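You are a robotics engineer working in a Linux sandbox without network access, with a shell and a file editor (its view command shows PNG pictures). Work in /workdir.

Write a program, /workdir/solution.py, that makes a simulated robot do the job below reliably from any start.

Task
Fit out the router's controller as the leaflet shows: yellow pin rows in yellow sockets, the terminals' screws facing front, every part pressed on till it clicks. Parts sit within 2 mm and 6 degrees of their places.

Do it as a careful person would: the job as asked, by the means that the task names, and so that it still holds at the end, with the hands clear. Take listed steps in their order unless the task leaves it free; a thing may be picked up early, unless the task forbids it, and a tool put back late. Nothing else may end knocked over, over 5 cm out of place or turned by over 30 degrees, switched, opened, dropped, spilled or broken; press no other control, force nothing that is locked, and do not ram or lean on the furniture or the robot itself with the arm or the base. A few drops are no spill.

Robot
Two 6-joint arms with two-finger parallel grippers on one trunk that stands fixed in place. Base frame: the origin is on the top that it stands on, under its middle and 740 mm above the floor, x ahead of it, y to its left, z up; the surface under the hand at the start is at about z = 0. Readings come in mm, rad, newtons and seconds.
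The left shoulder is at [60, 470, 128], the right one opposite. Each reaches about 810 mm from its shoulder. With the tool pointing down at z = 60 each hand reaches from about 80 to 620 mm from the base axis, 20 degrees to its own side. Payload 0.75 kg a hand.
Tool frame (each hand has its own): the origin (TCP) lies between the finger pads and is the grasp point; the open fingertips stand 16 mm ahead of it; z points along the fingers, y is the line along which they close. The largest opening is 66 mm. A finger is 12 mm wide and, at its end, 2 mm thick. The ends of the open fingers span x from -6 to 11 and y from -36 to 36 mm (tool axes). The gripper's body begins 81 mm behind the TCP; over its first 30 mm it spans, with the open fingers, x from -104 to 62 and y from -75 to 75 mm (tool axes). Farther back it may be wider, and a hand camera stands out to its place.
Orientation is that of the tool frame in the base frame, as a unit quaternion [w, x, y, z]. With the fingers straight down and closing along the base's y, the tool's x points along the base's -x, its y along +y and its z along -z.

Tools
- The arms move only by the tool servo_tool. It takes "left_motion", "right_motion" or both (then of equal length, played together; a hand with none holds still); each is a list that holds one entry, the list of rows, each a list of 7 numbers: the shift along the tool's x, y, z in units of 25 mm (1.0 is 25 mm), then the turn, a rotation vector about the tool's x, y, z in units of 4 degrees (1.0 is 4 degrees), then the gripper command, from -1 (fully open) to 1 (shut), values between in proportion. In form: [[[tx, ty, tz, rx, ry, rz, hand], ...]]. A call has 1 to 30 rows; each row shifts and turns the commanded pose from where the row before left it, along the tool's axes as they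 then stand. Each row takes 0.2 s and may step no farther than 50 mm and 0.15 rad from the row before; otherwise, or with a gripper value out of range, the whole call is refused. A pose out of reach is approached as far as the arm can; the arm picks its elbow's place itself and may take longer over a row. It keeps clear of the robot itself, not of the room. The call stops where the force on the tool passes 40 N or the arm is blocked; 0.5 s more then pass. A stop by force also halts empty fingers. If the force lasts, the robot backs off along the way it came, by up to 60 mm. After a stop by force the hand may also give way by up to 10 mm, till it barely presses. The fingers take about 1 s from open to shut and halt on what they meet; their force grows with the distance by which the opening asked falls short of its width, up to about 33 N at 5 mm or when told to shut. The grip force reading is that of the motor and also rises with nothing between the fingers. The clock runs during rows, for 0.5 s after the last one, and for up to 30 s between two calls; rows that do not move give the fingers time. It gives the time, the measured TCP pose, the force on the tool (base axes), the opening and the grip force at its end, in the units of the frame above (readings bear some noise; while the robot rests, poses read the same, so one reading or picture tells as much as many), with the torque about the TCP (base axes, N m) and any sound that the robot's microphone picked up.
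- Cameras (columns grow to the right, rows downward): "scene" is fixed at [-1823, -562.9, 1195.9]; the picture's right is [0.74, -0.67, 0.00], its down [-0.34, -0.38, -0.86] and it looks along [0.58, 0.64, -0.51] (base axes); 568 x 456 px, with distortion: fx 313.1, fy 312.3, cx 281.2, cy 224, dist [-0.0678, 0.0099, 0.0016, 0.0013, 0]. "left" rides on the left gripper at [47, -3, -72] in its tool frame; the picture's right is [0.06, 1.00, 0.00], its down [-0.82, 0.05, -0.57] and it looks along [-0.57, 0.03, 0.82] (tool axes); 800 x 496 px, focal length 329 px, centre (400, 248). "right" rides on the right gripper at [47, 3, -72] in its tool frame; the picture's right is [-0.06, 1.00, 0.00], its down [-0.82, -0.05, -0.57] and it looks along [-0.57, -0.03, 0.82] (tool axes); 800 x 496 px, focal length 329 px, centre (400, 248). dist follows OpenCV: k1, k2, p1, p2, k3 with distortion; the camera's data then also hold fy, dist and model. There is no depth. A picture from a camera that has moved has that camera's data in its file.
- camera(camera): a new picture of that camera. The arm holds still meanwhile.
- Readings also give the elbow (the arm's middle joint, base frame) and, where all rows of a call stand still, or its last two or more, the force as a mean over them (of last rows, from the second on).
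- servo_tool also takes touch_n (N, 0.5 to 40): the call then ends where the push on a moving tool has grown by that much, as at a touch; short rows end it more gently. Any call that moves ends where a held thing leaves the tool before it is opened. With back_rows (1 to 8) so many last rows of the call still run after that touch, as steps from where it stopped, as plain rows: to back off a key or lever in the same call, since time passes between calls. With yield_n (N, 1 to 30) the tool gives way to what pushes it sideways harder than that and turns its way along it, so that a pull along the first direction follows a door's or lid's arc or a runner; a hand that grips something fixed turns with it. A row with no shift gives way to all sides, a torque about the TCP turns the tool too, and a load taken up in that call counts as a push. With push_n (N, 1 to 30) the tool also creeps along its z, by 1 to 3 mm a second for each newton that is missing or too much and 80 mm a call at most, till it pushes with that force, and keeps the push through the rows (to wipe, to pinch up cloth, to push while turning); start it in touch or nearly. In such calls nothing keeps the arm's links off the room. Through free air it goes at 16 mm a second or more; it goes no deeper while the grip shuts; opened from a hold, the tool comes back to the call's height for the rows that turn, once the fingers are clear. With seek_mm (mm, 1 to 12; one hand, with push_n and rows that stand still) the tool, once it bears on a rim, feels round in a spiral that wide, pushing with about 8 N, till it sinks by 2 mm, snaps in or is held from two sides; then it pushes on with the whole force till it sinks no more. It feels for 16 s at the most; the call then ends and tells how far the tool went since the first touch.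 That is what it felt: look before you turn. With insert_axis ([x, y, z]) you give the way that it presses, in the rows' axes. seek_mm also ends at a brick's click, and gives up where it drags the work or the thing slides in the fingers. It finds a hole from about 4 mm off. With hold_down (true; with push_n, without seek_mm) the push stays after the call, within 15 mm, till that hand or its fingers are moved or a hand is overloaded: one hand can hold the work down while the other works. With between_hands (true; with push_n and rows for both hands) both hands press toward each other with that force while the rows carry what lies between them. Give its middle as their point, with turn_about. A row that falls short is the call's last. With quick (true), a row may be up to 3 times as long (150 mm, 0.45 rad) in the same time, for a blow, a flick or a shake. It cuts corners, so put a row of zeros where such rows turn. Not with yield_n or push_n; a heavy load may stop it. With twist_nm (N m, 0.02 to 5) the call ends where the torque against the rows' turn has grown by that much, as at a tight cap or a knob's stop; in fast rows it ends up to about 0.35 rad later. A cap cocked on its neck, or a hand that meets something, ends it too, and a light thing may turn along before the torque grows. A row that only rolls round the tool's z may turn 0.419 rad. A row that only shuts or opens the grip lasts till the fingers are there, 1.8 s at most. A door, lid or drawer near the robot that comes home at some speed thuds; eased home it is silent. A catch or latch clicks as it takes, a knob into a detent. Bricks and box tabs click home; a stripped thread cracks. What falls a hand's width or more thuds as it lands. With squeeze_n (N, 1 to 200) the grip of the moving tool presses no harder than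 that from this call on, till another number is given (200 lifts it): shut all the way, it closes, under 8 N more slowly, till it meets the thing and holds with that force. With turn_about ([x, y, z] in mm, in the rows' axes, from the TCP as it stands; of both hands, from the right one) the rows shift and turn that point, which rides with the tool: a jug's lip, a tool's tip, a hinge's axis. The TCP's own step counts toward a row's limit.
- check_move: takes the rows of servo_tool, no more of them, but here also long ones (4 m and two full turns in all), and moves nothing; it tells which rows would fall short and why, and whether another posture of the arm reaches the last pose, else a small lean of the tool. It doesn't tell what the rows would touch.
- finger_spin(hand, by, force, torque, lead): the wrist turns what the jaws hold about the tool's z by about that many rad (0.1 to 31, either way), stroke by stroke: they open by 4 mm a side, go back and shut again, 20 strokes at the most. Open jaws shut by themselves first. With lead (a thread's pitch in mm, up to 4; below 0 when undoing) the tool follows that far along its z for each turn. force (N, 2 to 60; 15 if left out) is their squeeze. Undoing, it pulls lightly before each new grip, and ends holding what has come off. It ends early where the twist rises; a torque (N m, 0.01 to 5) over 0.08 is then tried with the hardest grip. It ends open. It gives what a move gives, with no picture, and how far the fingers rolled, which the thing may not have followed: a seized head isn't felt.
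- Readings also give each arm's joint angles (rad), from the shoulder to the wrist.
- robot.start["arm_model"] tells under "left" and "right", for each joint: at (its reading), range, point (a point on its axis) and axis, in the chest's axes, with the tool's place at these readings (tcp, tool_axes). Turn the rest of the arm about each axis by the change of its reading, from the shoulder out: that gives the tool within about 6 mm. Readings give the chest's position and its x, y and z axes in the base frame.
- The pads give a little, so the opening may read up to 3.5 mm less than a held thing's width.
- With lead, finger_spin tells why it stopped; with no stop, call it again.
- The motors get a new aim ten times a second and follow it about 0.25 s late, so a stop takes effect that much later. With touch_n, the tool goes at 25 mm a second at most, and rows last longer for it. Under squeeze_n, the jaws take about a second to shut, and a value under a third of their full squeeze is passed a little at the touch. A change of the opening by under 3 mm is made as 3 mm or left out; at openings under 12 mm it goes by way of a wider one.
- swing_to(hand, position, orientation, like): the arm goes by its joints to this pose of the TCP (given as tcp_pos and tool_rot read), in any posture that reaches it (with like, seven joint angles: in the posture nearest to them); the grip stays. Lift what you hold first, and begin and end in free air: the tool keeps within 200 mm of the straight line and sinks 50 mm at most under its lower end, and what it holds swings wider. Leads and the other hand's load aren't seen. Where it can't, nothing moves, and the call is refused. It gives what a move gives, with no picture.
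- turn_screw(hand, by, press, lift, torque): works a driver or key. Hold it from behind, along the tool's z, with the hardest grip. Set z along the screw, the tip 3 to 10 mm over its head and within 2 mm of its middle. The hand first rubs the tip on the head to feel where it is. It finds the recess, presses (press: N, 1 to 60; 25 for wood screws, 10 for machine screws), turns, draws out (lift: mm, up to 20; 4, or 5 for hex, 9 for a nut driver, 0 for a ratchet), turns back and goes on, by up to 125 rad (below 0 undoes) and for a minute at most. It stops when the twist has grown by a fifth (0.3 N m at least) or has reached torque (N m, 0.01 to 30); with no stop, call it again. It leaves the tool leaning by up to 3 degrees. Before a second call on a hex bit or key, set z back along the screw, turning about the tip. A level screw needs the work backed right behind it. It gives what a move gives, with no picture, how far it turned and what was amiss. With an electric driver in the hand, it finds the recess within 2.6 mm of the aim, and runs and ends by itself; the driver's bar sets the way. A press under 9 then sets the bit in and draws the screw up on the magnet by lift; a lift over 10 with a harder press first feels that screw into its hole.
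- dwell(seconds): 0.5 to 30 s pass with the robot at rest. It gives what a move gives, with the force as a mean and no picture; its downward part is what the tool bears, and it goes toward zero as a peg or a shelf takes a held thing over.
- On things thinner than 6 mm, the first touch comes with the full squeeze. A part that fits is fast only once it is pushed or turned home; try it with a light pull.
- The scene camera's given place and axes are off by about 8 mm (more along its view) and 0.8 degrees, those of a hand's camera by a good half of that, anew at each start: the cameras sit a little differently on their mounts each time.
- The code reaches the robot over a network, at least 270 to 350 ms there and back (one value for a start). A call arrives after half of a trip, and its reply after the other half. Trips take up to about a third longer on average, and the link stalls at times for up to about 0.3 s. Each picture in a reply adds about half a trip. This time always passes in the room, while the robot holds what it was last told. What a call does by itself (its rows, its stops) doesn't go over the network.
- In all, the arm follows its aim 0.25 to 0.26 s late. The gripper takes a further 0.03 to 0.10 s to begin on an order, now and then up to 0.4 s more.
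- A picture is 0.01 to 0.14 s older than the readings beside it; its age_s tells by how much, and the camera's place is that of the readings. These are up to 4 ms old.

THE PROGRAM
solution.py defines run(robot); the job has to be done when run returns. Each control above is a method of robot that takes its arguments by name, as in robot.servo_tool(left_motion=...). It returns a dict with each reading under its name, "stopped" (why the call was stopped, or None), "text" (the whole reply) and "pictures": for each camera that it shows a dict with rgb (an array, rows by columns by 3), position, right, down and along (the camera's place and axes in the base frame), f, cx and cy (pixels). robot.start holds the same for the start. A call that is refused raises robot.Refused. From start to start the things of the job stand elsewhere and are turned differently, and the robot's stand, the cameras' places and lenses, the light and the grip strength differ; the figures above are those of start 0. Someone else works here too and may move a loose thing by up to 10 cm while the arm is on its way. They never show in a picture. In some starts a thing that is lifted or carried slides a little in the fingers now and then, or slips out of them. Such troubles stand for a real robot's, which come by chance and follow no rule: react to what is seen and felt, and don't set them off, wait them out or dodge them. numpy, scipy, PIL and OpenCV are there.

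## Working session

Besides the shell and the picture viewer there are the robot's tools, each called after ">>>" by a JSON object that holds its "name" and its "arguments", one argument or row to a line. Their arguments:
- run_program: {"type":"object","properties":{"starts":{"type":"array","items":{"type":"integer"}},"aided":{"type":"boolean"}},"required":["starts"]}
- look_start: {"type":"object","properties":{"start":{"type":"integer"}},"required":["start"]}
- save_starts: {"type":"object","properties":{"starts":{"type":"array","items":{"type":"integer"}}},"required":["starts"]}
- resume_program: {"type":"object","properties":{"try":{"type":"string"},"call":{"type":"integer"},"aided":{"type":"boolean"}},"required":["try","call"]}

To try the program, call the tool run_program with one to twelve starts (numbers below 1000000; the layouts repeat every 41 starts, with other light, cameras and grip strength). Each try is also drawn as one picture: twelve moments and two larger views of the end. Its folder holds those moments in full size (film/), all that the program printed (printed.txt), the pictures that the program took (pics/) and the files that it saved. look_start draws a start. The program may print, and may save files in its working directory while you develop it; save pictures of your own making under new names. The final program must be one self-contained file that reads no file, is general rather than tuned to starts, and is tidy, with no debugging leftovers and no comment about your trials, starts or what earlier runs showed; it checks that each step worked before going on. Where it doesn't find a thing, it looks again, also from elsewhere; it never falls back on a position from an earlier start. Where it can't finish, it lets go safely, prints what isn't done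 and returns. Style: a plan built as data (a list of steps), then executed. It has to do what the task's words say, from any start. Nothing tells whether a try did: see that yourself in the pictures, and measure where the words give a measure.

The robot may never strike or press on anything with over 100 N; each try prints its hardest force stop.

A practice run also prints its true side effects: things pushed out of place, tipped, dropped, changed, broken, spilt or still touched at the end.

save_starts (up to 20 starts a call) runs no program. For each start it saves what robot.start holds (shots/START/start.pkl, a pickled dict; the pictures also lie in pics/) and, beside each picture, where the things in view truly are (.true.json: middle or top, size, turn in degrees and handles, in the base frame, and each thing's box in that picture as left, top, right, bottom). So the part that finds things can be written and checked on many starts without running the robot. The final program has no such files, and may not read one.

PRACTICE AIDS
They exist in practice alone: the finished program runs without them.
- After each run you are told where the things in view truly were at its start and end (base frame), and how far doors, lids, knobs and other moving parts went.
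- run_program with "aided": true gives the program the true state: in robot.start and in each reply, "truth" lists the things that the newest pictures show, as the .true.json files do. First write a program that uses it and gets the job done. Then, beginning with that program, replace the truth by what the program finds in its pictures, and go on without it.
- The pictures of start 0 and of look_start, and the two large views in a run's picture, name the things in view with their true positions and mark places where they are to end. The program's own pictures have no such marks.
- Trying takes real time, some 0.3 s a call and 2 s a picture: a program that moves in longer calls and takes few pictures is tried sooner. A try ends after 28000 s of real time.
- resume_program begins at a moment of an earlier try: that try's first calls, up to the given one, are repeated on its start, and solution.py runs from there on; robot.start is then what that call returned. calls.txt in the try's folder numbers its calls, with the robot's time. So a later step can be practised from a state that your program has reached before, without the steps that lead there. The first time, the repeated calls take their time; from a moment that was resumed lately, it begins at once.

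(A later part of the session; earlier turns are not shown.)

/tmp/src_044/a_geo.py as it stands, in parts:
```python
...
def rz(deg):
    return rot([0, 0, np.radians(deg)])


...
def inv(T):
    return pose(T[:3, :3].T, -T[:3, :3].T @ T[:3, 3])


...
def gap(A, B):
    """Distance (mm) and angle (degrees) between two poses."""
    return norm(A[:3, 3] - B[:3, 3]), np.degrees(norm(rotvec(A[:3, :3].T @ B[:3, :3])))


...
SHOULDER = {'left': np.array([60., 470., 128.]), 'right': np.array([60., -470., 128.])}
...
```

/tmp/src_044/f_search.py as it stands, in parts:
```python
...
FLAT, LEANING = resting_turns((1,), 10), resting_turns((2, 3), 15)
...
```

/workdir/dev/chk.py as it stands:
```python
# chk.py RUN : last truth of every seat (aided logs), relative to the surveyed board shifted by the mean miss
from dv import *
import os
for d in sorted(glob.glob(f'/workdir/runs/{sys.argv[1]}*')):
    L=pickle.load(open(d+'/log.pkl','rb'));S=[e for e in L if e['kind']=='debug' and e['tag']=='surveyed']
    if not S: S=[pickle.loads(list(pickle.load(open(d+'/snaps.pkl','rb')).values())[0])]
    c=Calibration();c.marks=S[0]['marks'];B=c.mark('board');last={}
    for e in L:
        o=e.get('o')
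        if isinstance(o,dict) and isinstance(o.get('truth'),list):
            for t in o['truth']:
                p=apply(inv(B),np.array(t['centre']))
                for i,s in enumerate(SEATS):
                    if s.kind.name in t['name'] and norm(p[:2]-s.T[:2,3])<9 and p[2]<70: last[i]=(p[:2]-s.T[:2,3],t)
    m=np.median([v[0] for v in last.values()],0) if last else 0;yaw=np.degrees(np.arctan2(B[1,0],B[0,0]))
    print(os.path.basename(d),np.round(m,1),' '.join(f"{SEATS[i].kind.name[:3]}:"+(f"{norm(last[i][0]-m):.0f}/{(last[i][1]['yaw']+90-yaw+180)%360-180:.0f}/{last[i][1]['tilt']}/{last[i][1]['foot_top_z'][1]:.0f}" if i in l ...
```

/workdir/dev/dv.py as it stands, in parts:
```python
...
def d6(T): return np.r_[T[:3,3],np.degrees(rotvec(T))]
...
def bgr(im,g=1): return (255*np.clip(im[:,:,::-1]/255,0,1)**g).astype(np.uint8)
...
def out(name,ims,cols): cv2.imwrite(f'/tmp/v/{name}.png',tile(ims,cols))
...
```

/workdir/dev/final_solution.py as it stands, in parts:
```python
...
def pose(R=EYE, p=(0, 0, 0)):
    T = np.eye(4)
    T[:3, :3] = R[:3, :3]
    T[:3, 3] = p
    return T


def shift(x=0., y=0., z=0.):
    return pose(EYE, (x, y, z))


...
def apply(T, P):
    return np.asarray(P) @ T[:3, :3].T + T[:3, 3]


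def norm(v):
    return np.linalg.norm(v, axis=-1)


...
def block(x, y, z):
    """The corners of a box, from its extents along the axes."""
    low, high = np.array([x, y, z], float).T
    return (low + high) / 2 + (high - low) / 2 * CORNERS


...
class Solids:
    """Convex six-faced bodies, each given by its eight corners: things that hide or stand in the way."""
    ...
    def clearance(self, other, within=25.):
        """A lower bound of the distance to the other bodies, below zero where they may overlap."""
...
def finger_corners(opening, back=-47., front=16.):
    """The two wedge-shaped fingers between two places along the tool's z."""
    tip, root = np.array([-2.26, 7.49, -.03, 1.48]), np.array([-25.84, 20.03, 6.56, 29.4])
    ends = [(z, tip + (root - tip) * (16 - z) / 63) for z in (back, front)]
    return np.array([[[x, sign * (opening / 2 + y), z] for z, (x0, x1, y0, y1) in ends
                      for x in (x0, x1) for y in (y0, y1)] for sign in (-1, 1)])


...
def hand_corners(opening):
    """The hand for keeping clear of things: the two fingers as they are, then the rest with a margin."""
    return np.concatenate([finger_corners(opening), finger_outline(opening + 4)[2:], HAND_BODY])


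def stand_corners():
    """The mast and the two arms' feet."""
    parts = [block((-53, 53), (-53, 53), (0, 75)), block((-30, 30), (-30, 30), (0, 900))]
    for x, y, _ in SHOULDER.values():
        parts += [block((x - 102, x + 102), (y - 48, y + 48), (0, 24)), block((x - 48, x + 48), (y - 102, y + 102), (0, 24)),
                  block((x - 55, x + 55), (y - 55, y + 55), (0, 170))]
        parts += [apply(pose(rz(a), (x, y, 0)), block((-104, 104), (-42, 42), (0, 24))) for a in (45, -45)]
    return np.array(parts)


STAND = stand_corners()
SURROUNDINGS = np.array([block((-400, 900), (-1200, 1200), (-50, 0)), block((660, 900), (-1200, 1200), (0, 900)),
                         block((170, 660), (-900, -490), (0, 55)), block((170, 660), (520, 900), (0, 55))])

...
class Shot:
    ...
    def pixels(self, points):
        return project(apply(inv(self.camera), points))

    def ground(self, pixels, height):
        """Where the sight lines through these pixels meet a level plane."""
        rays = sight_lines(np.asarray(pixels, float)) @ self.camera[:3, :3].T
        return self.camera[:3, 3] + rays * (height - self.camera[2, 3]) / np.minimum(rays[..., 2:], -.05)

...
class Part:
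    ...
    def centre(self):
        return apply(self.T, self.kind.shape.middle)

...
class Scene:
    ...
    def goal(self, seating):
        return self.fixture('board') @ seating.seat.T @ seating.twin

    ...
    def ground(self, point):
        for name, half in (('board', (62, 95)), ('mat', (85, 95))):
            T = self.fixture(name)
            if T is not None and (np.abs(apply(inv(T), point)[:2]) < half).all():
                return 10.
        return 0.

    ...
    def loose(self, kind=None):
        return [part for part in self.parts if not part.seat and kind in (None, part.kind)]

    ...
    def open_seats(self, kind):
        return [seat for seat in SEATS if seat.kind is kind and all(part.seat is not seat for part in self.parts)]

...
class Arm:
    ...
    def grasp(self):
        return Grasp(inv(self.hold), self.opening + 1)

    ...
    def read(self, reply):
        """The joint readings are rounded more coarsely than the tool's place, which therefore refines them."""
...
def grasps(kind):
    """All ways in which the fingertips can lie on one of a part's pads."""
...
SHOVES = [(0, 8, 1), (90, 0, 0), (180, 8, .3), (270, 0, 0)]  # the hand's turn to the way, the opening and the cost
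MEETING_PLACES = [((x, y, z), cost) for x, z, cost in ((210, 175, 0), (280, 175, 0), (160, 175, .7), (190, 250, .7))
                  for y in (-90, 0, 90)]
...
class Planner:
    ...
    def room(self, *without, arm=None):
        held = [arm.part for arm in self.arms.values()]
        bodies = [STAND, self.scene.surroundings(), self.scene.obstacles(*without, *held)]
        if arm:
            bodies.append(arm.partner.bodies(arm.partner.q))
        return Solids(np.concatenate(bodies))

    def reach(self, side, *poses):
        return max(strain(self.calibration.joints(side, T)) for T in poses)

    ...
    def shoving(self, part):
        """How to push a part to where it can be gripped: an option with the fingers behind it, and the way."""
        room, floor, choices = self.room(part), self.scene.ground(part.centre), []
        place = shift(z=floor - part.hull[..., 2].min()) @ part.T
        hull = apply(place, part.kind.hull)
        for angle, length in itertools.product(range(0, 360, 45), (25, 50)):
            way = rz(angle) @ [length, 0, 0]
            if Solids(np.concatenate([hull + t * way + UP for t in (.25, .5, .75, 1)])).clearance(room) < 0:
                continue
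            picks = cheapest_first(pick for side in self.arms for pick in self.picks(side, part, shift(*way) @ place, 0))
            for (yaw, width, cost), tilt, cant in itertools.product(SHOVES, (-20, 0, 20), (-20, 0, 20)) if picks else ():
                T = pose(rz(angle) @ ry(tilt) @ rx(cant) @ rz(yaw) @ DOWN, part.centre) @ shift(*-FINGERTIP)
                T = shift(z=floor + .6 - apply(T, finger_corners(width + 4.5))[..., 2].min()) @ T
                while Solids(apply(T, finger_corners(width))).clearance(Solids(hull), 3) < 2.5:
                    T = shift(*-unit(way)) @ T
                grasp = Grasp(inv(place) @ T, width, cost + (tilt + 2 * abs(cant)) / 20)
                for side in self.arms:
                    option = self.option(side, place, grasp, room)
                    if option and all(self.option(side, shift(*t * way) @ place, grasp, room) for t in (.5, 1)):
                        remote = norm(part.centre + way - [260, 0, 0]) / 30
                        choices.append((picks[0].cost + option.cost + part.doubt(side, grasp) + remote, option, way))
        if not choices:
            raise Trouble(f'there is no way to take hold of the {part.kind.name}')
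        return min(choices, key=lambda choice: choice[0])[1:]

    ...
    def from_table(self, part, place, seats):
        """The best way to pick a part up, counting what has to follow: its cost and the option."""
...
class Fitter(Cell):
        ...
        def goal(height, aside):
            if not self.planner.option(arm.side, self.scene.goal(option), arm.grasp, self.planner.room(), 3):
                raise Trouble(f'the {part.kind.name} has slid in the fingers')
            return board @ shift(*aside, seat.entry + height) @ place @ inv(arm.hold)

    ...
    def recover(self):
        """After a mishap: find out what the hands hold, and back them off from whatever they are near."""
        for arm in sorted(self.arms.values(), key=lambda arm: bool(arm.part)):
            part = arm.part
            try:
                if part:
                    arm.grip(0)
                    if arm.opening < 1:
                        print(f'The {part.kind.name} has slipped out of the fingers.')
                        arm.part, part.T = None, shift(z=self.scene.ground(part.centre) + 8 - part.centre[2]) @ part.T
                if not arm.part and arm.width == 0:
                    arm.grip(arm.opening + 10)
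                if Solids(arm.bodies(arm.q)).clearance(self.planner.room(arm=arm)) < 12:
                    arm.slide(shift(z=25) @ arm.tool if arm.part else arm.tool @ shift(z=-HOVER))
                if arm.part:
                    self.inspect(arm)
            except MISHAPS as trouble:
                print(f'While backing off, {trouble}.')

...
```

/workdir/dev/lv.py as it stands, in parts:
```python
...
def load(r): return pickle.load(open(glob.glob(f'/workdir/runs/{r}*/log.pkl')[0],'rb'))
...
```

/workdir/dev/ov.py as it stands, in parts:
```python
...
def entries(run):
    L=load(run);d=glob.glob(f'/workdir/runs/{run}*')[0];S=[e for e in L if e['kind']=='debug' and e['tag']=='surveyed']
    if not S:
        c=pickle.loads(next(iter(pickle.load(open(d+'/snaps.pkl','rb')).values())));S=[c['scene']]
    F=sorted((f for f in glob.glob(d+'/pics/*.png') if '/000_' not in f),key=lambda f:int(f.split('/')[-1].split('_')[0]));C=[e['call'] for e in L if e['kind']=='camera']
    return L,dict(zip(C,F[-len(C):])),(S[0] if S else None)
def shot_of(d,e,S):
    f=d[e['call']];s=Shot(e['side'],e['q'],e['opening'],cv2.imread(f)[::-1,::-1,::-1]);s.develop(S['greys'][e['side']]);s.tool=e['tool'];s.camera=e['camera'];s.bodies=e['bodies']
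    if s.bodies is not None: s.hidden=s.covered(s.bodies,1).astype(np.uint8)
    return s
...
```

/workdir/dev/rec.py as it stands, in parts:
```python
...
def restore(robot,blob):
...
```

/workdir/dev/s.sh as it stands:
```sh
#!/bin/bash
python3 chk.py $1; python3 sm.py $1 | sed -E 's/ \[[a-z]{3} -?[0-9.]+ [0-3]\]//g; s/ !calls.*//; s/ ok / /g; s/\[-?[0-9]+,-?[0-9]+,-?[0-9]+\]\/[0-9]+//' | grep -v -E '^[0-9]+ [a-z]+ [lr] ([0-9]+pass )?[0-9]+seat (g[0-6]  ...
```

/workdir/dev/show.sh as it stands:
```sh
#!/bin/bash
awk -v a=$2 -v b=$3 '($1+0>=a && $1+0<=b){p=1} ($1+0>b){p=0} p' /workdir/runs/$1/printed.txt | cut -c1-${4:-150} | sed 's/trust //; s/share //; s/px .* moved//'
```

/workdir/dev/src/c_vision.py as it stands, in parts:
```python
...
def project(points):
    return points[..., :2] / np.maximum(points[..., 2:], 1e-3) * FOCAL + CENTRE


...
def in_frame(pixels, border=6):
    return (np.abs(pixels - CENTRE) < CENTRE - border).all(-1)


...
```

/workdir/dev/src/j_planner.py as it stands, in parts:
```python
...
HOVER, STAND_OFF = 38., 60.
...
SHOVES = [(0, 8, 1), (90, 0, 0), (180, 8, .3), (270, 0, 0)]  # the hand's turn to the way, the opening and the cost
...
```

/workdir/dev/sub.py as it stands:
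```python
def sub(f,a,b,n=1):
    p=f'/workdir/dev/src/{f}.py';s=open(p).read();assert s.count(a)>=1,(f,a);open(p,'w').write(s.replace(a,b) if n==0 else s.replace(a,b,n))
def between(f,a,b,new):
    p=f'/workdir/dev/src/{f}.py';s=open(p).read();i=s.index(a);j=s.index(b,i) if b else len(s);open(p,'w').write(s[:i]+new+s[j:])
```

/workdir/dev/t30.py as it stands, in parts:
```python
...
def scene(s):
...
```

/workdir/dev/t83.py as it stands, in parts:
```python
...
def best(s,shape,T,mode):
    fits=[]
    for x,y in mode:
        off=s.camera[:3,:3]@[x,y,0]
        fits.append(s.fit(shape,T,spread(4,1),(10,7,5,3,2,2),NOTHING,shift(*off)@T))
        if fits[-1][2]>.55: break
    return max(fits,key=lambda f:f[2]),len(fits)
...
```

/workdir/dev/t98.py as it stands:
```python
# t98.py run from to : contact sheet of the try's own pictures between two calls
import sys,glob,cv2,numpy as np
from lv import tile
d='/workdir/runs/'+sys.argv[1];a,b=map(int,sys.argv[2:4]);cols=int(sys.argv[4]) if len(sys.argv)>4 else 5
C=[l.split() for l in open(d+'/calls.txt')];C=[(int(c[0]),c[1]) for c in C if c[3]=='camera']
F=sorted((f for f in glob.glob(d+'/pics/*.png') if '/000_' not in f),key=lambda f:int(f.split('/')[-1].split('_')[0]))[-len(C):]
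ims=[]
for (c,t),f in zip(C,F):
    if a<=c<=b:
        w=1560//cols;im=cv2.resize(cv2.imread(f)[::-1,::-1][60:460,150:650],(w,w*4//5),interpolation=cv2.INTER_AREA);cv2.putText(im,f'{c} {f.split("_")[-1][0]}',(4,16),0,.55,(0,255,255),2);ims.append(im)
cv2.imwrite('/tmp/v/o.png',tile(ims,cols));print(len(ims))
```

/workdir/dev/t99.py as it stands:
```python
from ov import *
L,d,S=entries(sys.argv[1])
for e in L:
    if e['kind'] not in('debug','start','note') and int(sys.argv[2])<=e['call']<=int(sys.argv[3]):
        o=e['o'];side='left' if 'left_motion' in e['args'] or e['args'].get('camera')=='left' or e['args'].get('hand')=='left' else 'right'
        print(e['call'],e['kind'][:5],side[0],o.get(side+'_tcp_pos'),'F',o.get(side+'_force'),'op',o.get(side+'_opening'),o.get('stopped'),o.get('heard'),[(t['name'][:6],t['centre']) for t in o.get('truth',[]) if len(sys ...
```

```bash
cd /workdir/dev; export OMP_NUM_THREADS=1 OPENBLAS_NUM_THREADS=1; ./s.sh 056 | cut -c1-420; grep -E "Backing|slipped|Giving|could not|While" ../runs/056_*/printed.txt | sed 's/.*start//; s/.printed.txt//' | sort | uniq -c; ./show.sh 056_start1058 0 80 260 | head -70; python3 t98.py 056_start1058 0 45 4
```

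```text
056_start1054 [1.1 1. ] dri:0/1/2/35 dri:0/1/0/34 dri:0/-0/2/34 mod:1/1/0/28 rel:0/-0/1/36 fus:0/2/0/31 mot:0/-0/0/33 mot:0/1/0/33 mot:0/1/0/33 pow:0/-0/0/33 cov:0/-0/0/57 fan:0/1/1/74 kno:0/48/0/64
056_start1056 [-0.8 -1.1] dri:0/1/1/34 dri:0/-0/0/34 dri:0/1/0/34 mod:0/-0/0/28 rel:0/-179/2/36 fus:0/1/0/31 mot:0/1/0/33 mot:0/1/0/33 mot:0/-0/0/33 pow:0/-0/0/33 cov:0/-0/0/57 fan:0/91/1/74 kno:0/13/0/64
056_start1058 [-1.  -0.6] dri:0/1/1/34 dri:0/1/0/34 dri:?? mod:?? rel:?? fus:?? mot:?? mot:?? mot:?? pow:?? cov:?? fan:?? kno:??
056_start1120 [-5.3  3.9] dri:1/2/2/35 dri:0/1/0/34 dri:1/1/0/34 mod:1/1/2/29 rel:1/-177/1/36 fus:1/-177/1/31 mot:1/2/0/33 mot:0/2/0/33 mot:0/1/0/33 pow:1/1/0/33 cov:0/1/0/57 fan:0/-179/2/75 kno:1/-109/0/64
056_start1156 [-3.8 -1.6] dri:0/1/1/34 dri:0/1/1/34 dri:0/0/0/34 mod:1/1/1/28 rel:0/0/0/36 fus:1/1/0/31 mot:0/0/0/33 mot:0/0/0/33 mot:0/0/0/33 pow:0/0/0/33 cov:0/0/0/57 fan:0/0/0/73 kno:0/92/0/64
056_start412 [5.7 0.5] dri:0/2/0/34 dri:0/0/0/34 dri:0/0/0/34 mod:1/1/1/30 rel:0/-178/1/36 fus:0/0/0/31 mot:1/1/0/33 mot:0/0/0/33 mot:0/1/0/33 pow:1/0/0/33 cov:0/0/0/57 fan:0/-90/0/73 kno:1/-171/0/64
== 056_start1054;76 driver r 85pass 101seat g5 F23  !driver is not where it was.;402 power l 410pass 425seat g3 F13  [dri -0.4 4]
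== 056_start1056;28 module r !right arm was held up. !The module has slipped out of fingers.;45 module r !right arm was held up. !The module has slipped out of fingers.;58 module r !right arm was held up. !The module has slipped out of fingers.;74 module r !grip on module is not right.;86 module l !left arm was held up. !The module has slipped out of fingers.;105 module r 113put;509 power r 519seat g3 F16  [pow 1.2 4
== 056_start1058;127 driver l 137pass 153seat !right arm was held up. !The driver has slipped out of fingers. 159tamp !driver is not as expected. !driver is not where it was. ? !driver is not where it was. ? ? ? ? ? ? ? ? ? ? ? ? ? ? ? ? ? ?;228 driver l !driver is not as expected. !driver is not where it was. ? ? ? ? ? ? !driver is not where it was. ? ? ? ? ? ? ? ? ? ? ? ? ? ? !there is no way to take hold of driver
== 056_start1120;28 driver r 36pass 52seat g3 F23  [dri 1.2 5];168 module l 177seat g3 F16  !relay is not where it was.;205 relay r 214pass 229seat !relay has slid in fingers. 267seat g3 F16 
== 056_start1156
== 056_start412;28 driver l 36pass 53seat g4 F23  !driver is not where it was.;
      1 1054:Backing off: the driver is not where it was.
      1 1056:Backing off: the grip on the module is not right.
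      1 1056:Backing off: the left arm was held up.
      3 1056:Backing off: the right arm was held up.
      4 1056:The module has slipped out of the fingers.
      2 1058:Backing off: the driver is not as expected.
      4 1058:Backing off: the driver is not where it was.
      1 1058:Backing off: the right arm was held up.
     60 1058:Backing off: there is no way to take hold of the driver.
      1 1058:Giving up: the driver could not be fitted.
      1 1058:The driver has slipped out of the fingers.
      1 1120:Backing off: the relay has slid in the fingers.
      1 1120:Backing off: the relay is not where it was.
      1 412:Backing off: the driver is not where it was.
26 surveyed board [ 2.6775e+02  9.7000e-01 -1.0000e-02] mod[385,-58,9]0.79 mot[292,269,21]0.86 mot[293,186,22]0.85 fus[337,294,11]0.92 dri[395,-116,11]0.75 fus[231,93,2]0.60 dri[227,95,18]0.74 dri[168,147,11]0.75 mot[245,229,22]0.66 kno[239,-153,8]0.83 fan[526
28 examine driver 0.73 1.00 moved [-0.3, 1.0, 0.5, -163.2, 67.9, 6.1]
28 PICK driver side left cost 0.59 at [168.0, 148.0, 12.0] tilt 176.14 width 20.3 opening 34.3 lean 3.86
30 close_in driver 0.74 1.00 moved [0.7, 0.2, -0.9, -0.0, 3.3, -0.3]
32 close_in driver 0.62 1.00 moved [-0.4, -0.1, -0.3, -0.3, -0.9, 0.1]
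34 gripped opening 19.8 width 20.3 miss [-0.18, 0.61, -0.3]
36 inspect driver 0.45 0.93  [-0.4, -0.1, -0.6, -0.1, -0.8, 0.1]
36 PASS driver side right cost 0.3 width 11.1 opening 25.1
39 inspect driver 0.37 0.93  [0.0, -0.0, 0.0, 0.0, -0.0, 0.0]
41 close_in driver 0.77 1.00 moved [-1.4, 0.6, -3.0, 0.6, -0.1, 0.5]
43 close_in driver 0.79 1.00 moved [-0.4, 0.9, -0.2, -0.3, 0.0, 0.2]
45 close_in driver 0.81 1.00 moved [0.1, 0.1, -0.2, 0.0, 0.2, 0.2]
47 gripped opening 9.9 width 11.1 miss [0.12, 0.5, -0.01]
51 inspect driver 0.72 0.76  [0.5, -0.2, 0.4, 0.1, 0.3, -0.1]
51 SEAT driver side right cost 0.0 y 0.0 opening 24.9 tool [2.9, 0.2, 29.4, 0.2, 179.9, 0.2]
54 board edges 0.75 covered False moved [1.0, -0.7, 0.1, 0.0, -0.0, -0.1]
54 inspect driver 0.76 0.77  [0.6, 0.3, 0.1, -0.2, -0.3, 0.3]
54 gauge miss [-1.87, 1.67, 29.07] worst 2.52 tilt 0.13
56 board edges 0.76 covered False moved [0.0, -0.0, -0.2, 0.0, -0.0, -0.0]
56 inspect driver 0.73 0.77  [-0.0, 0.0, -0.0, -0.0, 0.0, 0.0]
56 gauge miss [-1.43, 1.11, 15.54] worst 1.85 tilt 0.13
59 board edges 0.73 covered False moved [0.0, 0.2, 0.0, 0.0, -0.0, -0.0]
59 inspect driver 0.73 0.77  [-0.0, -0.0, -0.0, -0.0, 0.0, 0.0]
59 gauge miss [-0.43, 0.1, 6.25] worst 0.46 tilt 0.13
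60 pressed force 9 clicks 0 z 45.68
61 pressed force 9 clicks 0 z 45.68
62 pressed force 13 clicks 0 z 44.89
63 pressed force 16 clicks 0 z 44.04
64 pressed force 16 clicks 1 z 41.06
68 SEATED clicked True
69 board edges 0.78 covered False moved [0.7, -0.5, -0.1, 0.0, -0.0, -0.1]
69 check driver 0.64 1.00 moved [-0.2, -0.2, -0.5, -0.6, -0.2, -0.6]
69 STANDS driver stands [-0.46, 0.25, -0.61]
72 examine driver 0.57 1.00 moved [2.0, -0.9, 0.2, -0.7, 3.7, 0.5]
74 examine driver 0.66 1.00 moved [-0.3, 0.5, -0.5, -0.2, -0.4, 0.8]
74 PICK driver side right cost 0.63 at [397.0, -117.0, 11.0] tilt 176.82 width 20.3 opening 34.3 lean 11.82
76 close_in driver 0.74 1.00 moved [-0.5, 0.8, -1.3, 0.6, 0.1, 0.7]
78 close_in driver 0.76 1.00 moved [0.1, -0.1, -0.0, 0.2, 0.1, -0.0]
80 gripped opening 19.8 width 20.3 miss [-0.03, 0.09, -0.62]
Backing off: the right arm was held up.
The driver has slipped out of the fingers.
Backing off: the driver is not as expected.
Backing off: the driver is not where it was.
Backing off: the driver is not where it was.
Backing off: the driver is not as expected.
Backing off: the driver is not where it was.
Backing off: the driver is not where it was.
Backing off: there is no way to take hold of the driver.
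Backing off: there is no way to take hold of the driver.
Backing off: there is no way to take hold of the driver.
Backing off: there is no way to take hold of the driver.
Backing off: there is no way to take hold of the driver.
Backing off: there is no way to take hold of the driver.
Backing off: there is no way to take hold of the driver.
Backing off: there is no way to take hold of the driver.
Backing off: there is no way to take hold of the driver.
Backing off: there is no way to take hold of the driver.
Backing off: there is no way to take hold of the driver.
Backing off: there is no way to take hold of the driver.
Backing off: there is no way to take hold of the driver.
Backing off: there is no way to take hold of the driver.
Backing off: there is no way to take hold of the driver.
Backing off: there is no way to take hold of the driver.
Backing off: there is no way to take hold of the driver.
Backing off: there is no way to take hold of the driver.
Backing off: there is no way to take hold of the driver.
Backing off: there is no way to take hold of the driver.
Backing off: there is no way to take hold of the driver.
Backing off: there is no way to take hold of the driver.
Backing off: there is no way to take hold of the driver.
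18
```

View /tmp/v/o.png

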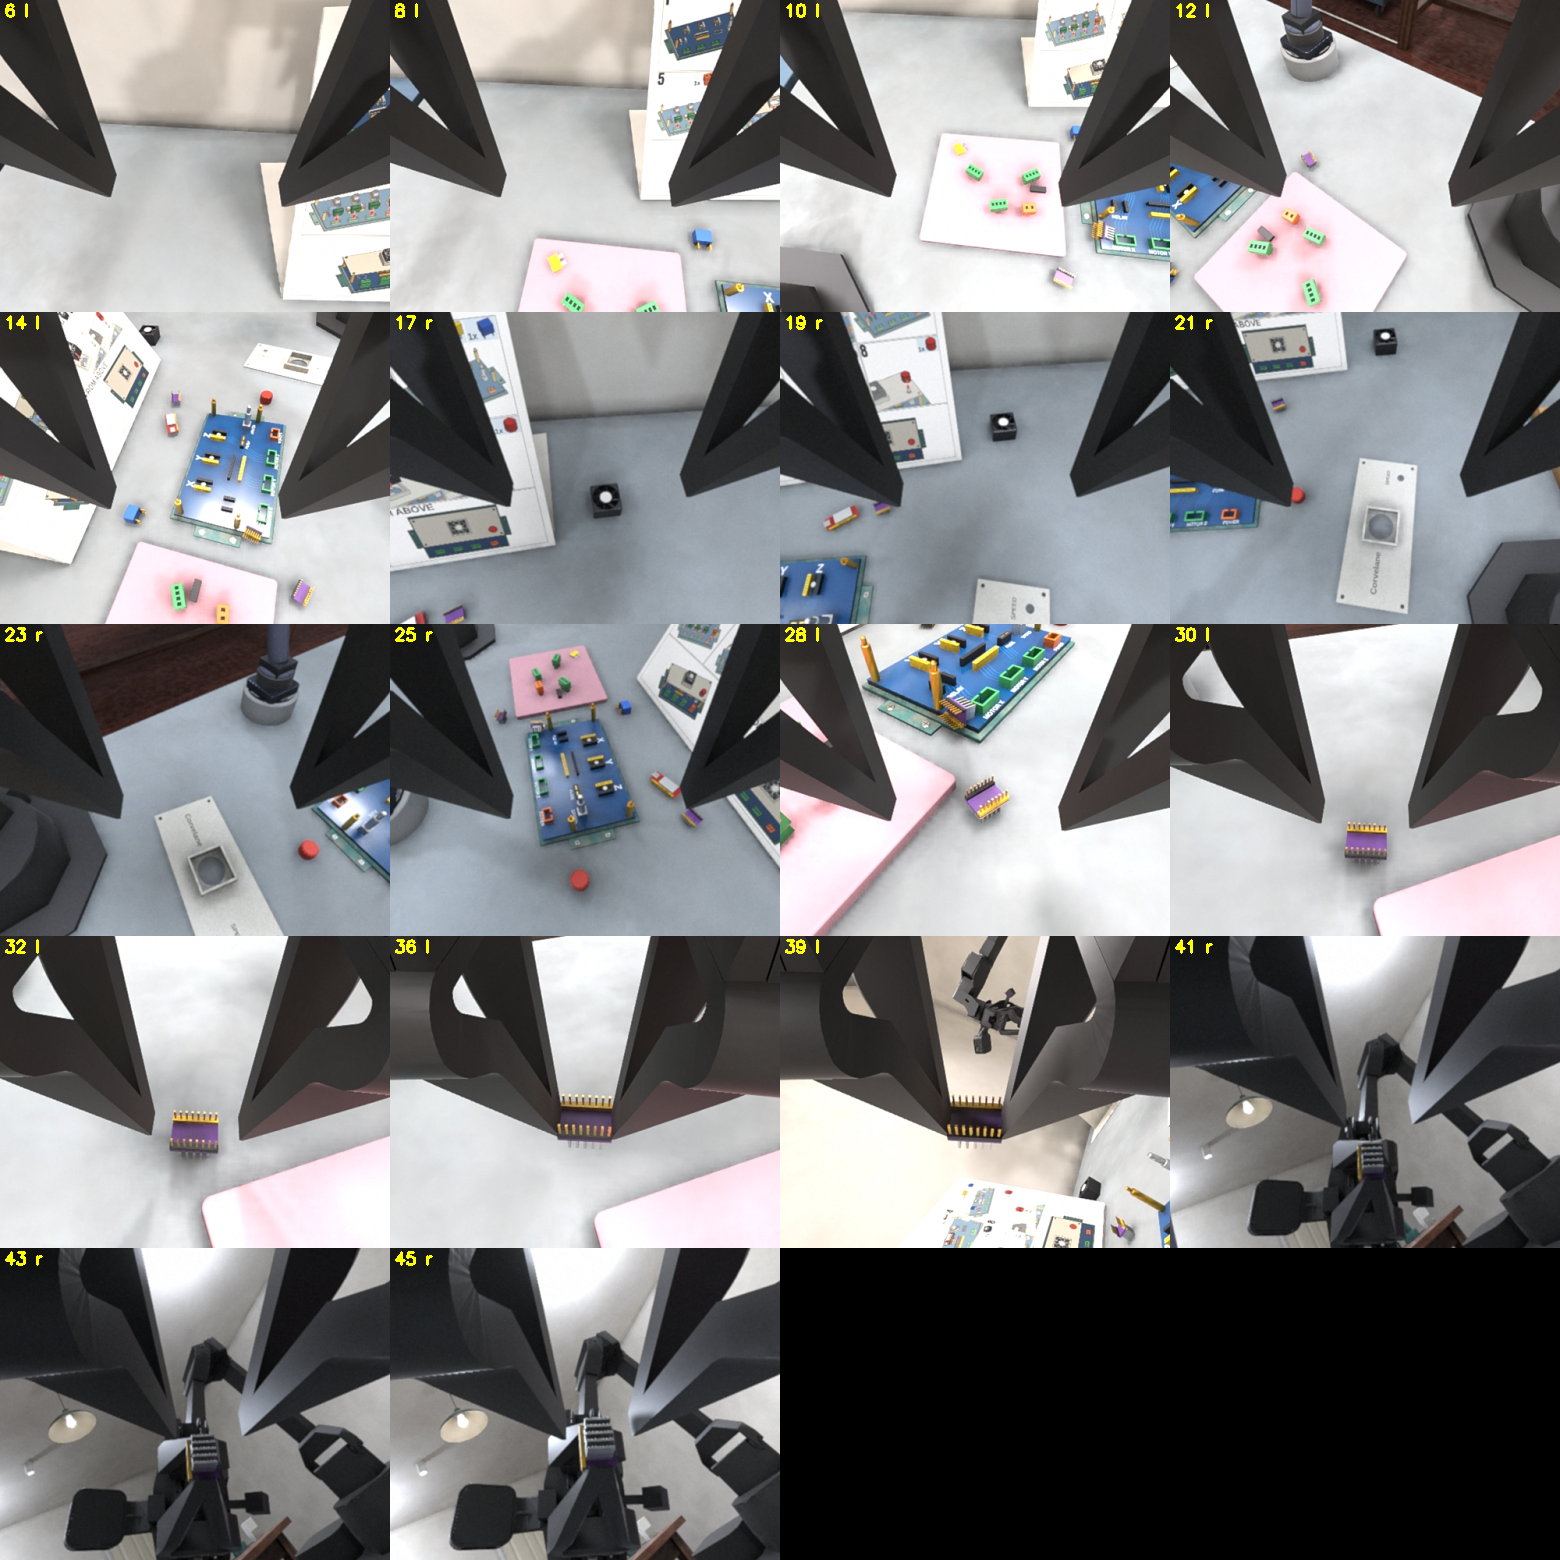

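```bash
cd /workdir/dev; export OMP_NUM_THREADS=1 OPENBLAS_NUM_THREADS=1; grep -v "no way to take" ../runs/056_start1058/printed.txt | awk '/^15[0-9] /{f=1} f' | cut -c1-140 | sed 's/ share [0-9.]*//' | grep -v -E "^[0-9]+ (search|board)" | head -70; python3 t99.py 056_start1058 153 166 stepper | sed -E 's/\[\(.*\(.stepp., (\[[^]]*\])\)\]/\1/' | cut -c1-260
```

```text
153 inspect driver trust 0.78 px 0.56 moved [0.1, -0.6, 0.9, 0.4, 0.1, -0.2]
153 SEAT driver side right cost 0.0 y -46.0 opening 24.9 tool [-2.2, -0.4, 35.9, 179.6, -0.3, 0.1]
Backing off: the right arm was held up.
The driver has slipped out of the fingers.
159 check driver trust 0.41 moved [-0.0, 0.0, -0.0, 0.1, -0.9, -0.0]
159 TAMP driver side right cost 0.0 spot [0.0, 0.0]
162 close_in driver trust 0.00 moved [0.4, 0.4, -0.4, 0.0, -0.0, -0.1]
Backing off: the driver is not as expected.
165 check driver trust 0.00 moved [-0.1, 0.1, -3.7, 0.6, -2.2, -0.1]
167 examine driver trust 0.10 moved [-0.8, -0.8, -3.8, -18.1, 111.6, -62.7]
Backing off: the driver is not where it was.
171 examine driver trust 0.27 moved [-0.6, 1.6, 1.1, -1.0, 0.6, 4.9]
174 examine driver trust 0.00 moved [-2.0, -0.1, -1.0, -75.1, -37.8, -32.0]
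Backing off: the driver is not where it was.
220 examine driver trust 0.40 moved [-17.1, 23.7, 3.6, -44.0, -122.2, -60.7]
223 examine driver trust 0.44 moved [-3.8, 17.2, -2.6, 119.9, -22.9, -32.2]
226 examine driver trust 0.38 moved [12.0, 9.2, -1.2, -8.2, -135.5, 113.5]
228 examine driver trust 0.12 moved [31.9, 13.1, 1.7, 54.5, -153.1, -61.1]
228 PICK driver side left cost 1.32 at [250.0, 7.0, 21.0] tilt 95.6 width 15.3 opening 29.3 lean 9.51
230 close_in driver trust 0.00 moved [2.5, 0.2, 0.7, 0.7, -0.7, 0.2]
Backing off: the driver is not as expected.
232 examine driver trust 0.33 moved [12.3, 7.6, -1.1, -8.9, -134.8, 115.2]
234 examine driver trust 0.04 moved [20.1, -2.3, 2.4, -67.6, -115.7, -99.4]
Backing off: the driver is not where it was.
251 examine driver trust 0.22 moved [-3.4, -10.3, 0.6, 0.6, 0.6, 91.8]
253 examine driver trust 0.36 moved [-6.1, -8.0, 1.9, -174.4, -17.8, 1.2]
256 examine driver trust 0.23 moved [-16.1, -21.5, -11.9, 80.9, -47.4, -48.3]
Backing off: the driver is not where it was.
294 examine driver trust 0.91 moved [2.3, 1.0, -0.9, -1.1, 0.6, 0.0]
296 examine driver trust 0.90 moved [-0.3, -0.7, 0.1, 0.2, -0.2, -0.2]
298 examine driver trust 0.91 moved [-0.1, 0.2, 0.1, 0.1, 0.3, 0.1]
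300 examine driver trust 0.89 moved [-0.0, -0.6, 0.1, -0.0, -0.1, 0.2]
302 examine driver trust 0.90 moved [0.0, -0.2, 0.4, -0.3, 0.2, 0.2]
304 examine driver trust 0.91 moved [0.0, 0.8, -0.1, 0.4, -0.1, -0.0]
306 examine driver trust 0.90 moved [-0.0, -0.1, -0.1, -0.1, -0.3, -0.5]
308 examine driver trust 0.89 moved [0.3, -0.2, 0.1, 0.1, 0.4, 0.3]
310 examine driver trust 0.90 moved [-0.1, 0.1, -0.1, -0.3, -0.1, -0.1]
312 examine driver trust 0.89 moved [-0.2, -0.5, 0.3, -0.4, 0.1, 0.1]
314 examine driver trust 0.91 moved [-0.2, 0.6, -0.5, 0.6, -0.2, 0.3]
316 examine driver trust 0.90 moved [0.2, -0.5, 0.3, -0.1, 0.1, -0.0]
318 examine driver trust 0.90 moved [-0.2, -0.4, 0.2, -0.2, 0.0, -0.1]
320 examine driver trust 0.88 moved [0.2, 0.9, -0.4, 0.1, 0.1, 0.1]
322 examine driver trust 0.90 moved [0.0, -0.1, 0.1, 0.3, -0.4, -0.0]
325 examine driver trust 0.91 moved [-0.1, 0.1, 0.1, 0.2, 0.3, 0.2]
327 examine driver trust 0.90 moved [-0.1, -0.2, -0.1, -0.1, 0.1, 0.0]
329 examine driver trust 0.90 moved [0.2, 0.2, -0.1, -0.0, -0.6, -0.8]
331 examine driver trust 0.89 moved [-0.1, 0.0, -0.2, 0.2, -0.0, -0.0]
333 examine driver trust 0.87 moved [-0.1, -0.3, 0.3, -0.1, 0.2, 0.0]
335 examine driver trust 0.91 moved [0.0, -0.3, 0.2, -0.4, 0.3, 0.1]
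337 examine driver trust 0.90 moved [-0.0, 0.3, -0.1, 0.3, -0.3, 0.1]
339 examine driver trust 0.91 moved [0.1, -0.6, 0.4, -0.4, -0.1, 0.1]
341 examine driver trust 0.90 moved [0.1, 0.9, -0.9, 0.3, 0.0, -0.2]
343 examine driver trust 0.88 moved [-0.0, -0.2, 0.2, -0.1, 0.0, -0.4]
345 examine driver trust 0.89 moved [-0.1, -0.5, 0.2, -0.1, 0.2, 0.9]
347 examine driver trust 0.91 moved [0.0, -0.1, 0.0, -0.1, 0.1, -0.0]
349 examine driver trust 0.91 moved [0.2, -0.0, 0.1, 0.1, -0.2, -0.3]
351 examine driver trust 0.91 moved [-0.1, 0.3, -0.0, 0.2, 0.1, -0.0]
353 examine driver trust 0.91 moved [-0.2, 0.6, -0.4, 0.1, -0.3, -0.3]
355 examine driver trust 0.89 moved [-0.3, -0.6, 0.1, -0.4, 0.2, 0.3]
357 examine driver trust 0.90 moved [0.4, 0.4, 0.2, 0.6, 0.1, 0.4]
359 examine driver trust 0.90 moved [-0.1, -0.7, 0.1, -0.5, -0.0, -0.1]
361 examine driver trust 0.90 moved [-0.1, 0.4, 0.0, 0.2, -0.0, 0.1]
363 examine driver trust 0.91 moved [0.3, 0.6, -0.3, -0.2, -0.1, -0.5]
365 examine driver trust 0.88 moved [-0.3, -0.3, 0.1, 0.3, -0.0, 0.3]
367 examine driver trust 0.90 moved [-0.2, -0.9, -0.1, -0.3, 0.2, 0.2]
369 examine driver trust 0.91 moved [0.2, 0.2, 0.2, -0.2, -0.1, -0.1]
371 examine driver trust 0.90 moved [-0.0, 0.7, -0.1, 0.5, -0.4, -0.4]
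373 examine driver trust 0.90 moved [0.1, -0.2, -0.0, -0.5, 0.6, 0.4]
375 examine driver trust 0.88 moved [0.1, 0.0, -0.1, 0.4, -0.3, -0.2]
377 examine driver trust 0.92 moved [0.2, 0.5, 0.0, -0.2, -0.0, 0.0]
153 camer r None F None op None None None [('steppe', [263.0, -83.0, 155.0])]
154 servo r [239.1, -168.9, 234.0] F [0.1, 0.8, -1.6] op 0.0 stopped in row 8 (right hand): the held thing left the tool; the commanded pose is now the measured one thud [('steppe', [-8.0, -67.0, 10.0])]
155 servo r [239.1, -168.9, 234.0] F [-0.2, 0.5, -0.2] op 0.0 None None [('steppe', [-8.0, -67.0, 10.0])]
156 servo r [239.1, -168.9, 234.0] F [0.3, 0.7, -0.3] op 9.9 None None [('steppe', [-8.0, -67.0, 10.0])]
157 swing r [239.6, -169.3, 233.9] F [-1.9, -1.3, -2.2] op 9.9 None None [('steppe', [-8.0, -67.0, 10.0])]
158 servo r [233.2, -209.9, 56.8] F [1.0, 0.6, 0.0] op 66.0 None None [('steppe', [-8.0, -67.0, 10.0])]
159 camer r None F None op None None None [('steppe', [-8.0, -67.0, 10.0]), ('steppe', [301.0, 0.0, 23.0]), ('steppe', [301.0, 46.0, 23.0])]
160 servo r [234.6, -209.8, 101.7] F [1.0, 2.4, -0.4] op 0.0 None None [('steppe', [-8.0, -67.0, 10.0]), ('steppe', [301.0, 0.0, 23.0]), ('steppe', [301.0, 46.0, 23.0])]
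161 servo r [304.0, -40.0, 87.5] F [6.6, 11.5, 1.3] op 0.0 None None [('steppe', [-8.0, -67.0, 10.0]), ('steppe', [301.0, 0.0, 23.0]), ('steppe', [301.0, 46.0, 23.0])]
162 camer r None F None op None None None [('steppe', [-8.0, -67.0, 10.0]), ('steppe', [301.0, 0.0, 23.0]), ('steppe', [301.0, 46.0, 23.0])]
163 servo r [303.7, -40.1, 87.1] F [5.7, 10.8, 1.9] op 9.9 None None [('steppe', [-8.0, -67.0, 10.0]), ('steppe', [301.0, 0.0, 23.0]), ('steppe', [301.0, 46.0, 23.0])]
164 servo r [277.5, -56.3, 83.5] F [1.7, 3.4, -0.1] op 66.0 None None [('steppe', [-8.0, -67.0, 10.0]), ('steppe', [301.0, 0.0, 23.0]), ('steppe', [301.0, 46.0, 23.0])]
165 camer r None F None op None None None [('steppe', [-8.0, -67.0, 10.0]), ('steppe', [301.0, 0.0, 23.0])]
166 servo r [277.6, -55.4, 83.2] F [1.5, 4.1, 0.5] op 66.0 None None [('steppe', [-8.0, -67.0, 10.0]), ('steppe', [301.0, 0.0, 23.0])]
```

```bash
cd /workdir/dev; export OMP_NUM_THREADS=1 OPENBLAS_NUM_THREADS=1; python3 ov.py 056_start1058 1 294 296; cat > t113.py <<'E'
from ov import *
exec(open('rec.py').read().split('def f6')[0])
SN=pickle.load(open('/workdir/runs/056_start1058/snaps.pkl','rb'));c=restore(None,SN[296]);sc=c.scene
part=[p for p in sc.loose() if p.kind.name=='driver'][0];print(d6(part.T),part.centre,part.T[:3,:3])
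P=c.planner;room=P.room(part)
import collections
for side in SHOULDER:
    why=collections.Counter();best=[]
    for g in grasps(part.kind):
        T=part.T@g.T
        if T[2,2]>-.76: why['tilt']+=1;continue
        if P.reach(side,T,T@shift(z=-HOVER),shift(z=HOVER)@T)==np.inf: why['reach']+=1;continue
        body=Solids(apply(T,hand_corners(g.width+8)[2:])).clearance(room,15);tips=Solids([apply(T,finger_corners(g.width+s)) for s in(0,4.5)]).clearance(room,2)
        why['clear']+=1;best.append((round(min(body-2,tips),1),round(body,1),round(tips,1),T[:3,2].round(2).tolist(),T[:3,0].round(2).tolist()))
    print(side,why);[print('  ',b) for b in sorted(best)[::-1][:4]]
E
python3 t113.py
```

```text
[-16.4  -61.33  11.38  15.68 103.66 -13.46] [ -6.3  -64.64   8.64] [[-0.24  0.31  0.92]
 [ 0.06  0.95 -0.3 ]
 [-0.97 -0.02 -0.25]]
left Counter({'tilt': 1203, 'clear': 83})
   (-23.6, -21.6, -16.8, [-0.47, 0.14, -0.87], [-0.83, 0.28, 0.49])
   (-23.8, -21.8, -17.1, [-0.47, 0.14, -0.87], [-0.83, 0.28, 0.49])
   (-24.2, -22.2, -17.4, [-0.47, 0.14, -0.87], [-0.83, 0.28, 0.49])
   (-24.5, -22.5, -17.3, [-0.47, 0.14, -0.87], [-0.83, 0.28, 0.49])
right Counter({'tilt': 1203, 'clear': 83})
   (-23.6, -21.6, -16.8, [-0.47, 0.14, -0.87], [-0.83, 0.28, 0.49])
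   (-23.8, -21.8, -17.1, [-0.47, 0.14, -0.87], [-0.83, 0.28, 0.49])
   (-24.2, -22.2, -17.4, [-0.47, 0.14, -0.87], [-0.83, 0.28, 0.49])
   (-24.5, -22.5, -17.3, [-0.47, 0.14, -0.87], [-0.83, 0.28, 0.49])
```

View /tmp/v/o.png

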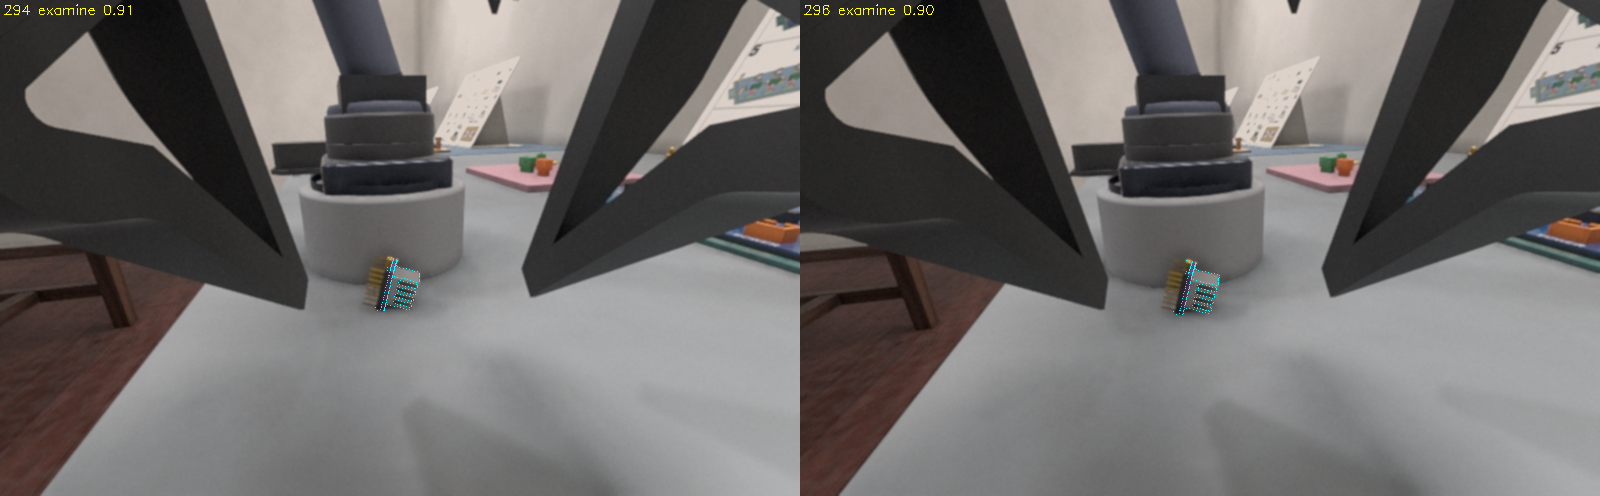

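```bash
cd /workdir/dev; export OMP_NUM_THREADS=1 OPENBLAS_NUM_THREADS=1; cat > t114.py <<'E'
from ov import *
L,d,S=entries('056_start1058');ims=[]
E=[e for e in L if e['kind']=='debug' and 'camera' in e and e['tag'] in('examine','search')]
sel=[e for e in E if e['call']==294]+[e for e in E if e['tag']=='search' and (lambda p:in_frame(p,60)[0])(project(apply(inv(e['camera']),np.array([[0,0,40.]])))) and norm(e['camera'][:3,3])<330][:1]
for e in sel:
    s=shot_of(d,e,S);o=cv2.resize(bgr(s.image,.7),None,fx=2,fy=2)
    for r,z,col in ((45,0,(0,255,255)),(45,45,(0,255,255)),(53,0,(0,0,255)),(53,75,(0,0,255)),(30,120,(0,255,0))):
        for p in 2*s.pixels(np.array([rz(a)@[r,0,z] for a in range(0,360,6)])): cv2.circle(o,(int(p[0]),int(p[1])),1,col,-1)
    c=(2*s.pixels(np.array([[0,0,60.]]))[0]).astype(int);o=cv2.copyMakeBorder(o,400,400,400,400,0);ims.append(o[c[1]+60:c[1]+740,c[0]+80:c[0]+720])
out('o',ims,2)
E
python3 t114.py
```

```text
(no output)
```

View /tmp/v/o.png

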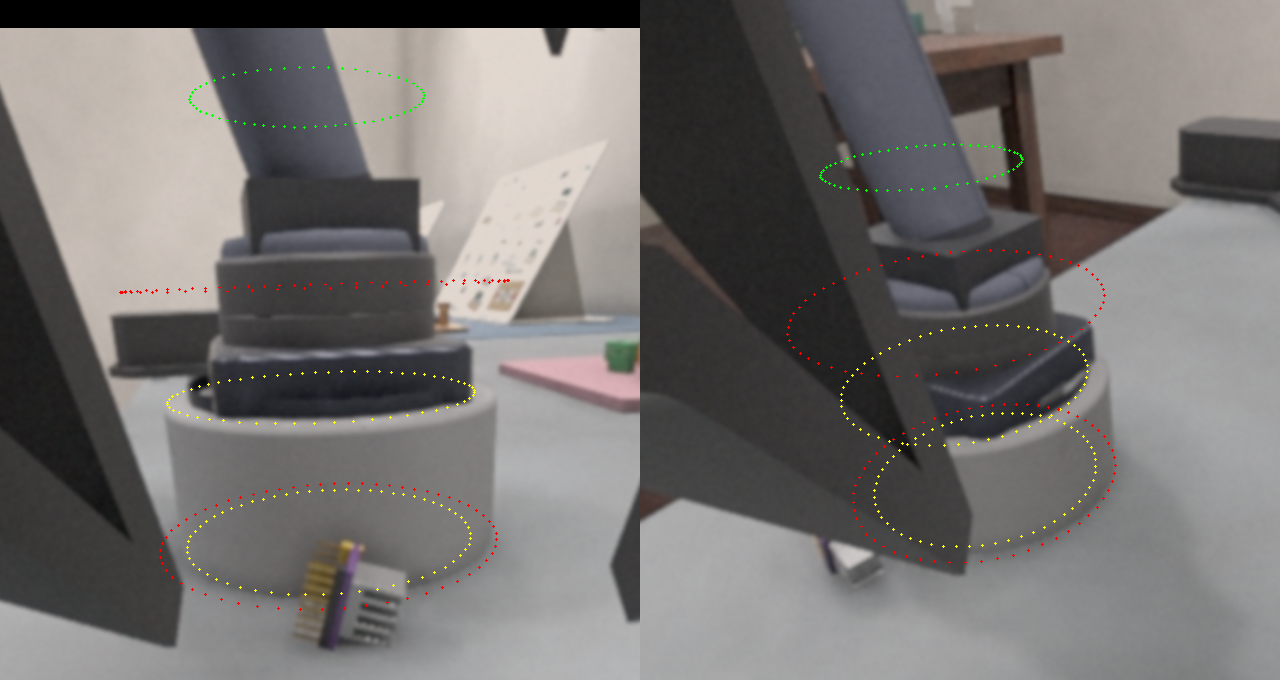

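```bash
cd /workdir/dev; export OMP_NUM_THREADS=1 OPENBLAS_NUM_THREADS=1; cat > t115.py <<'E'
from ov import *
exec(open('rec.py').read().split('def f6')[0])
SN=pickle.load(open('/workdir/runs/056_start1058/snaps.pkl','rb'));c=restore(None,SN[296]);sc=c.scene
part=[p for p in sc.loose() if p.kind.name=='driver'][0];P=c.planner;rng=np.random.default_rng(1);T0=part.T;txt=''
for i in range(int(sys.argv[1])):
    if i:
        R=FLAT[rng.integers(len(FLAT))];at=rz(rng.uniform(-100,100))@[rng.uniform(63,85),0,0];T=pose(R,at-R@part.kind.shape.middle)
        part.T=shift(z=-apply(T,part.kind.hull)[...,2].min())@T
    t=time.time();r='pick' if P.from_table(part,part.T,sc.open_seats(part.kind))[1] else None
    if not r:
        try: o,w=P.shoving(part);r=f'shove{w[:2].round().tolist()}{(part.T@o.grasp.T)[:3,2].round(1).tolist()}'
        except Trouble: r='NONE'
    print(part.centre[:2].round(),r,round(time.time()-t),flush=True)
E
python3 t115.py 14 > /tmp/a.txt & sleep 5; cat > ed_tmp.py <<'E'
from sub import *
between('b_shapes','def stand_corners','STAND = ','''def stand_corners():
    """The mast, which leans back, and the three round feet."""
    def foot(x, y, radius, height):
        bar = block((-radius, radius), (-.41 * radius, .41 * radius), (0, height))
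        return [apply(pose(rz(a), (x, y, 0)), bar) for a in (0, 45, 90, 135)]

    parts = [*foot(0, 0, 54, 48), block((-35, 37), (-35, 35), (0, 103)), block((-150, 30), (-30, 30), (103, 900))]
    for x, y, _ in SHOULDER.values():
        parts += [*foot(x, y, 104, 24), block((x - 55, x + 55), (y - 55, y + 55), (0, 170))]
    return np.array(parts)


''')
sub('j_planner',"itertools.product(range(0, 360, 45), (25, 50)):","itertools.product(range(0, 360, 45), (25, 50, 80)):")
sub('j_planner',"itertools.product(SHOVES, (-20, 0, 20), (-20, 0, 20)) if picks else ():","itertools.product(SHOVES, (-20, 0, 20), CANTS) if picks else ():")
sub('j_planner',"MEETING_PLACES = ","CANTS = (-33, -20, 0, 20, 33)\nMEETING_PLACES = ")
sub('l_job',"""                        arm.part, part.T = None, shift(z=self.scene.ground(part.centre) + 8 - part.centre[2]) @ part.T
""","""                        if part.socket and gap(part.T, self.scene.goal(part.socket))[0] > 45:
                            part.socket = None
                        arm.part, part.T = None, shift(z=self.scene.ground(part.centre) + 8 - part.centre[2]) @ part.T
""")
E
python3 ed_tmp.py; python3 t115.py 14 > /tmp/b.txt; wait; paste /tmp/a.txt /tmp/b.txt
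```

```text
[ -6. -65.] NONE 6	[ -6. -65.] shove[80.0, 0.0][0.3, 0.5, -0.8] 13
[-0. 66.] pick 2	[-0. 66.] pick 2
[ 0. 70.] NONE 12	[ 0. 70.] shove[80.0, 0.0][0.3, -0.5, -0.8] 21
[30. 66.] pick 1	[30. 66.] pick 1
[63. 11.] NONE 15	[63. 11.] pick 3
[70.  9.] NONE 7	[70.  9.] shove[-0.0, -80.0][-0.5, -0.3, -0.8] 16
[37. 59.] pick 1	[37. 59.] pick 2
[ 21. -69.] NONE 6	[ 21. -69.] shove[80.0, 0.0][0.3, 0.5, -0.8] 12
[ 35. -59.] pick 2	[ 35. -59.] pick 2
[ 53. -51.] pick 1	[ 53. -51.] pick 2
[-9. 84.] pick 1	[-9. 84.] pick 1
[68. 10.] NONE 8	[68. 10.] pick 2
[ 32. -78.] pick 1	[ 32. -78.] pick 1
[ 17. -75.] pick 2	[ 17. -75.] pick 2
```

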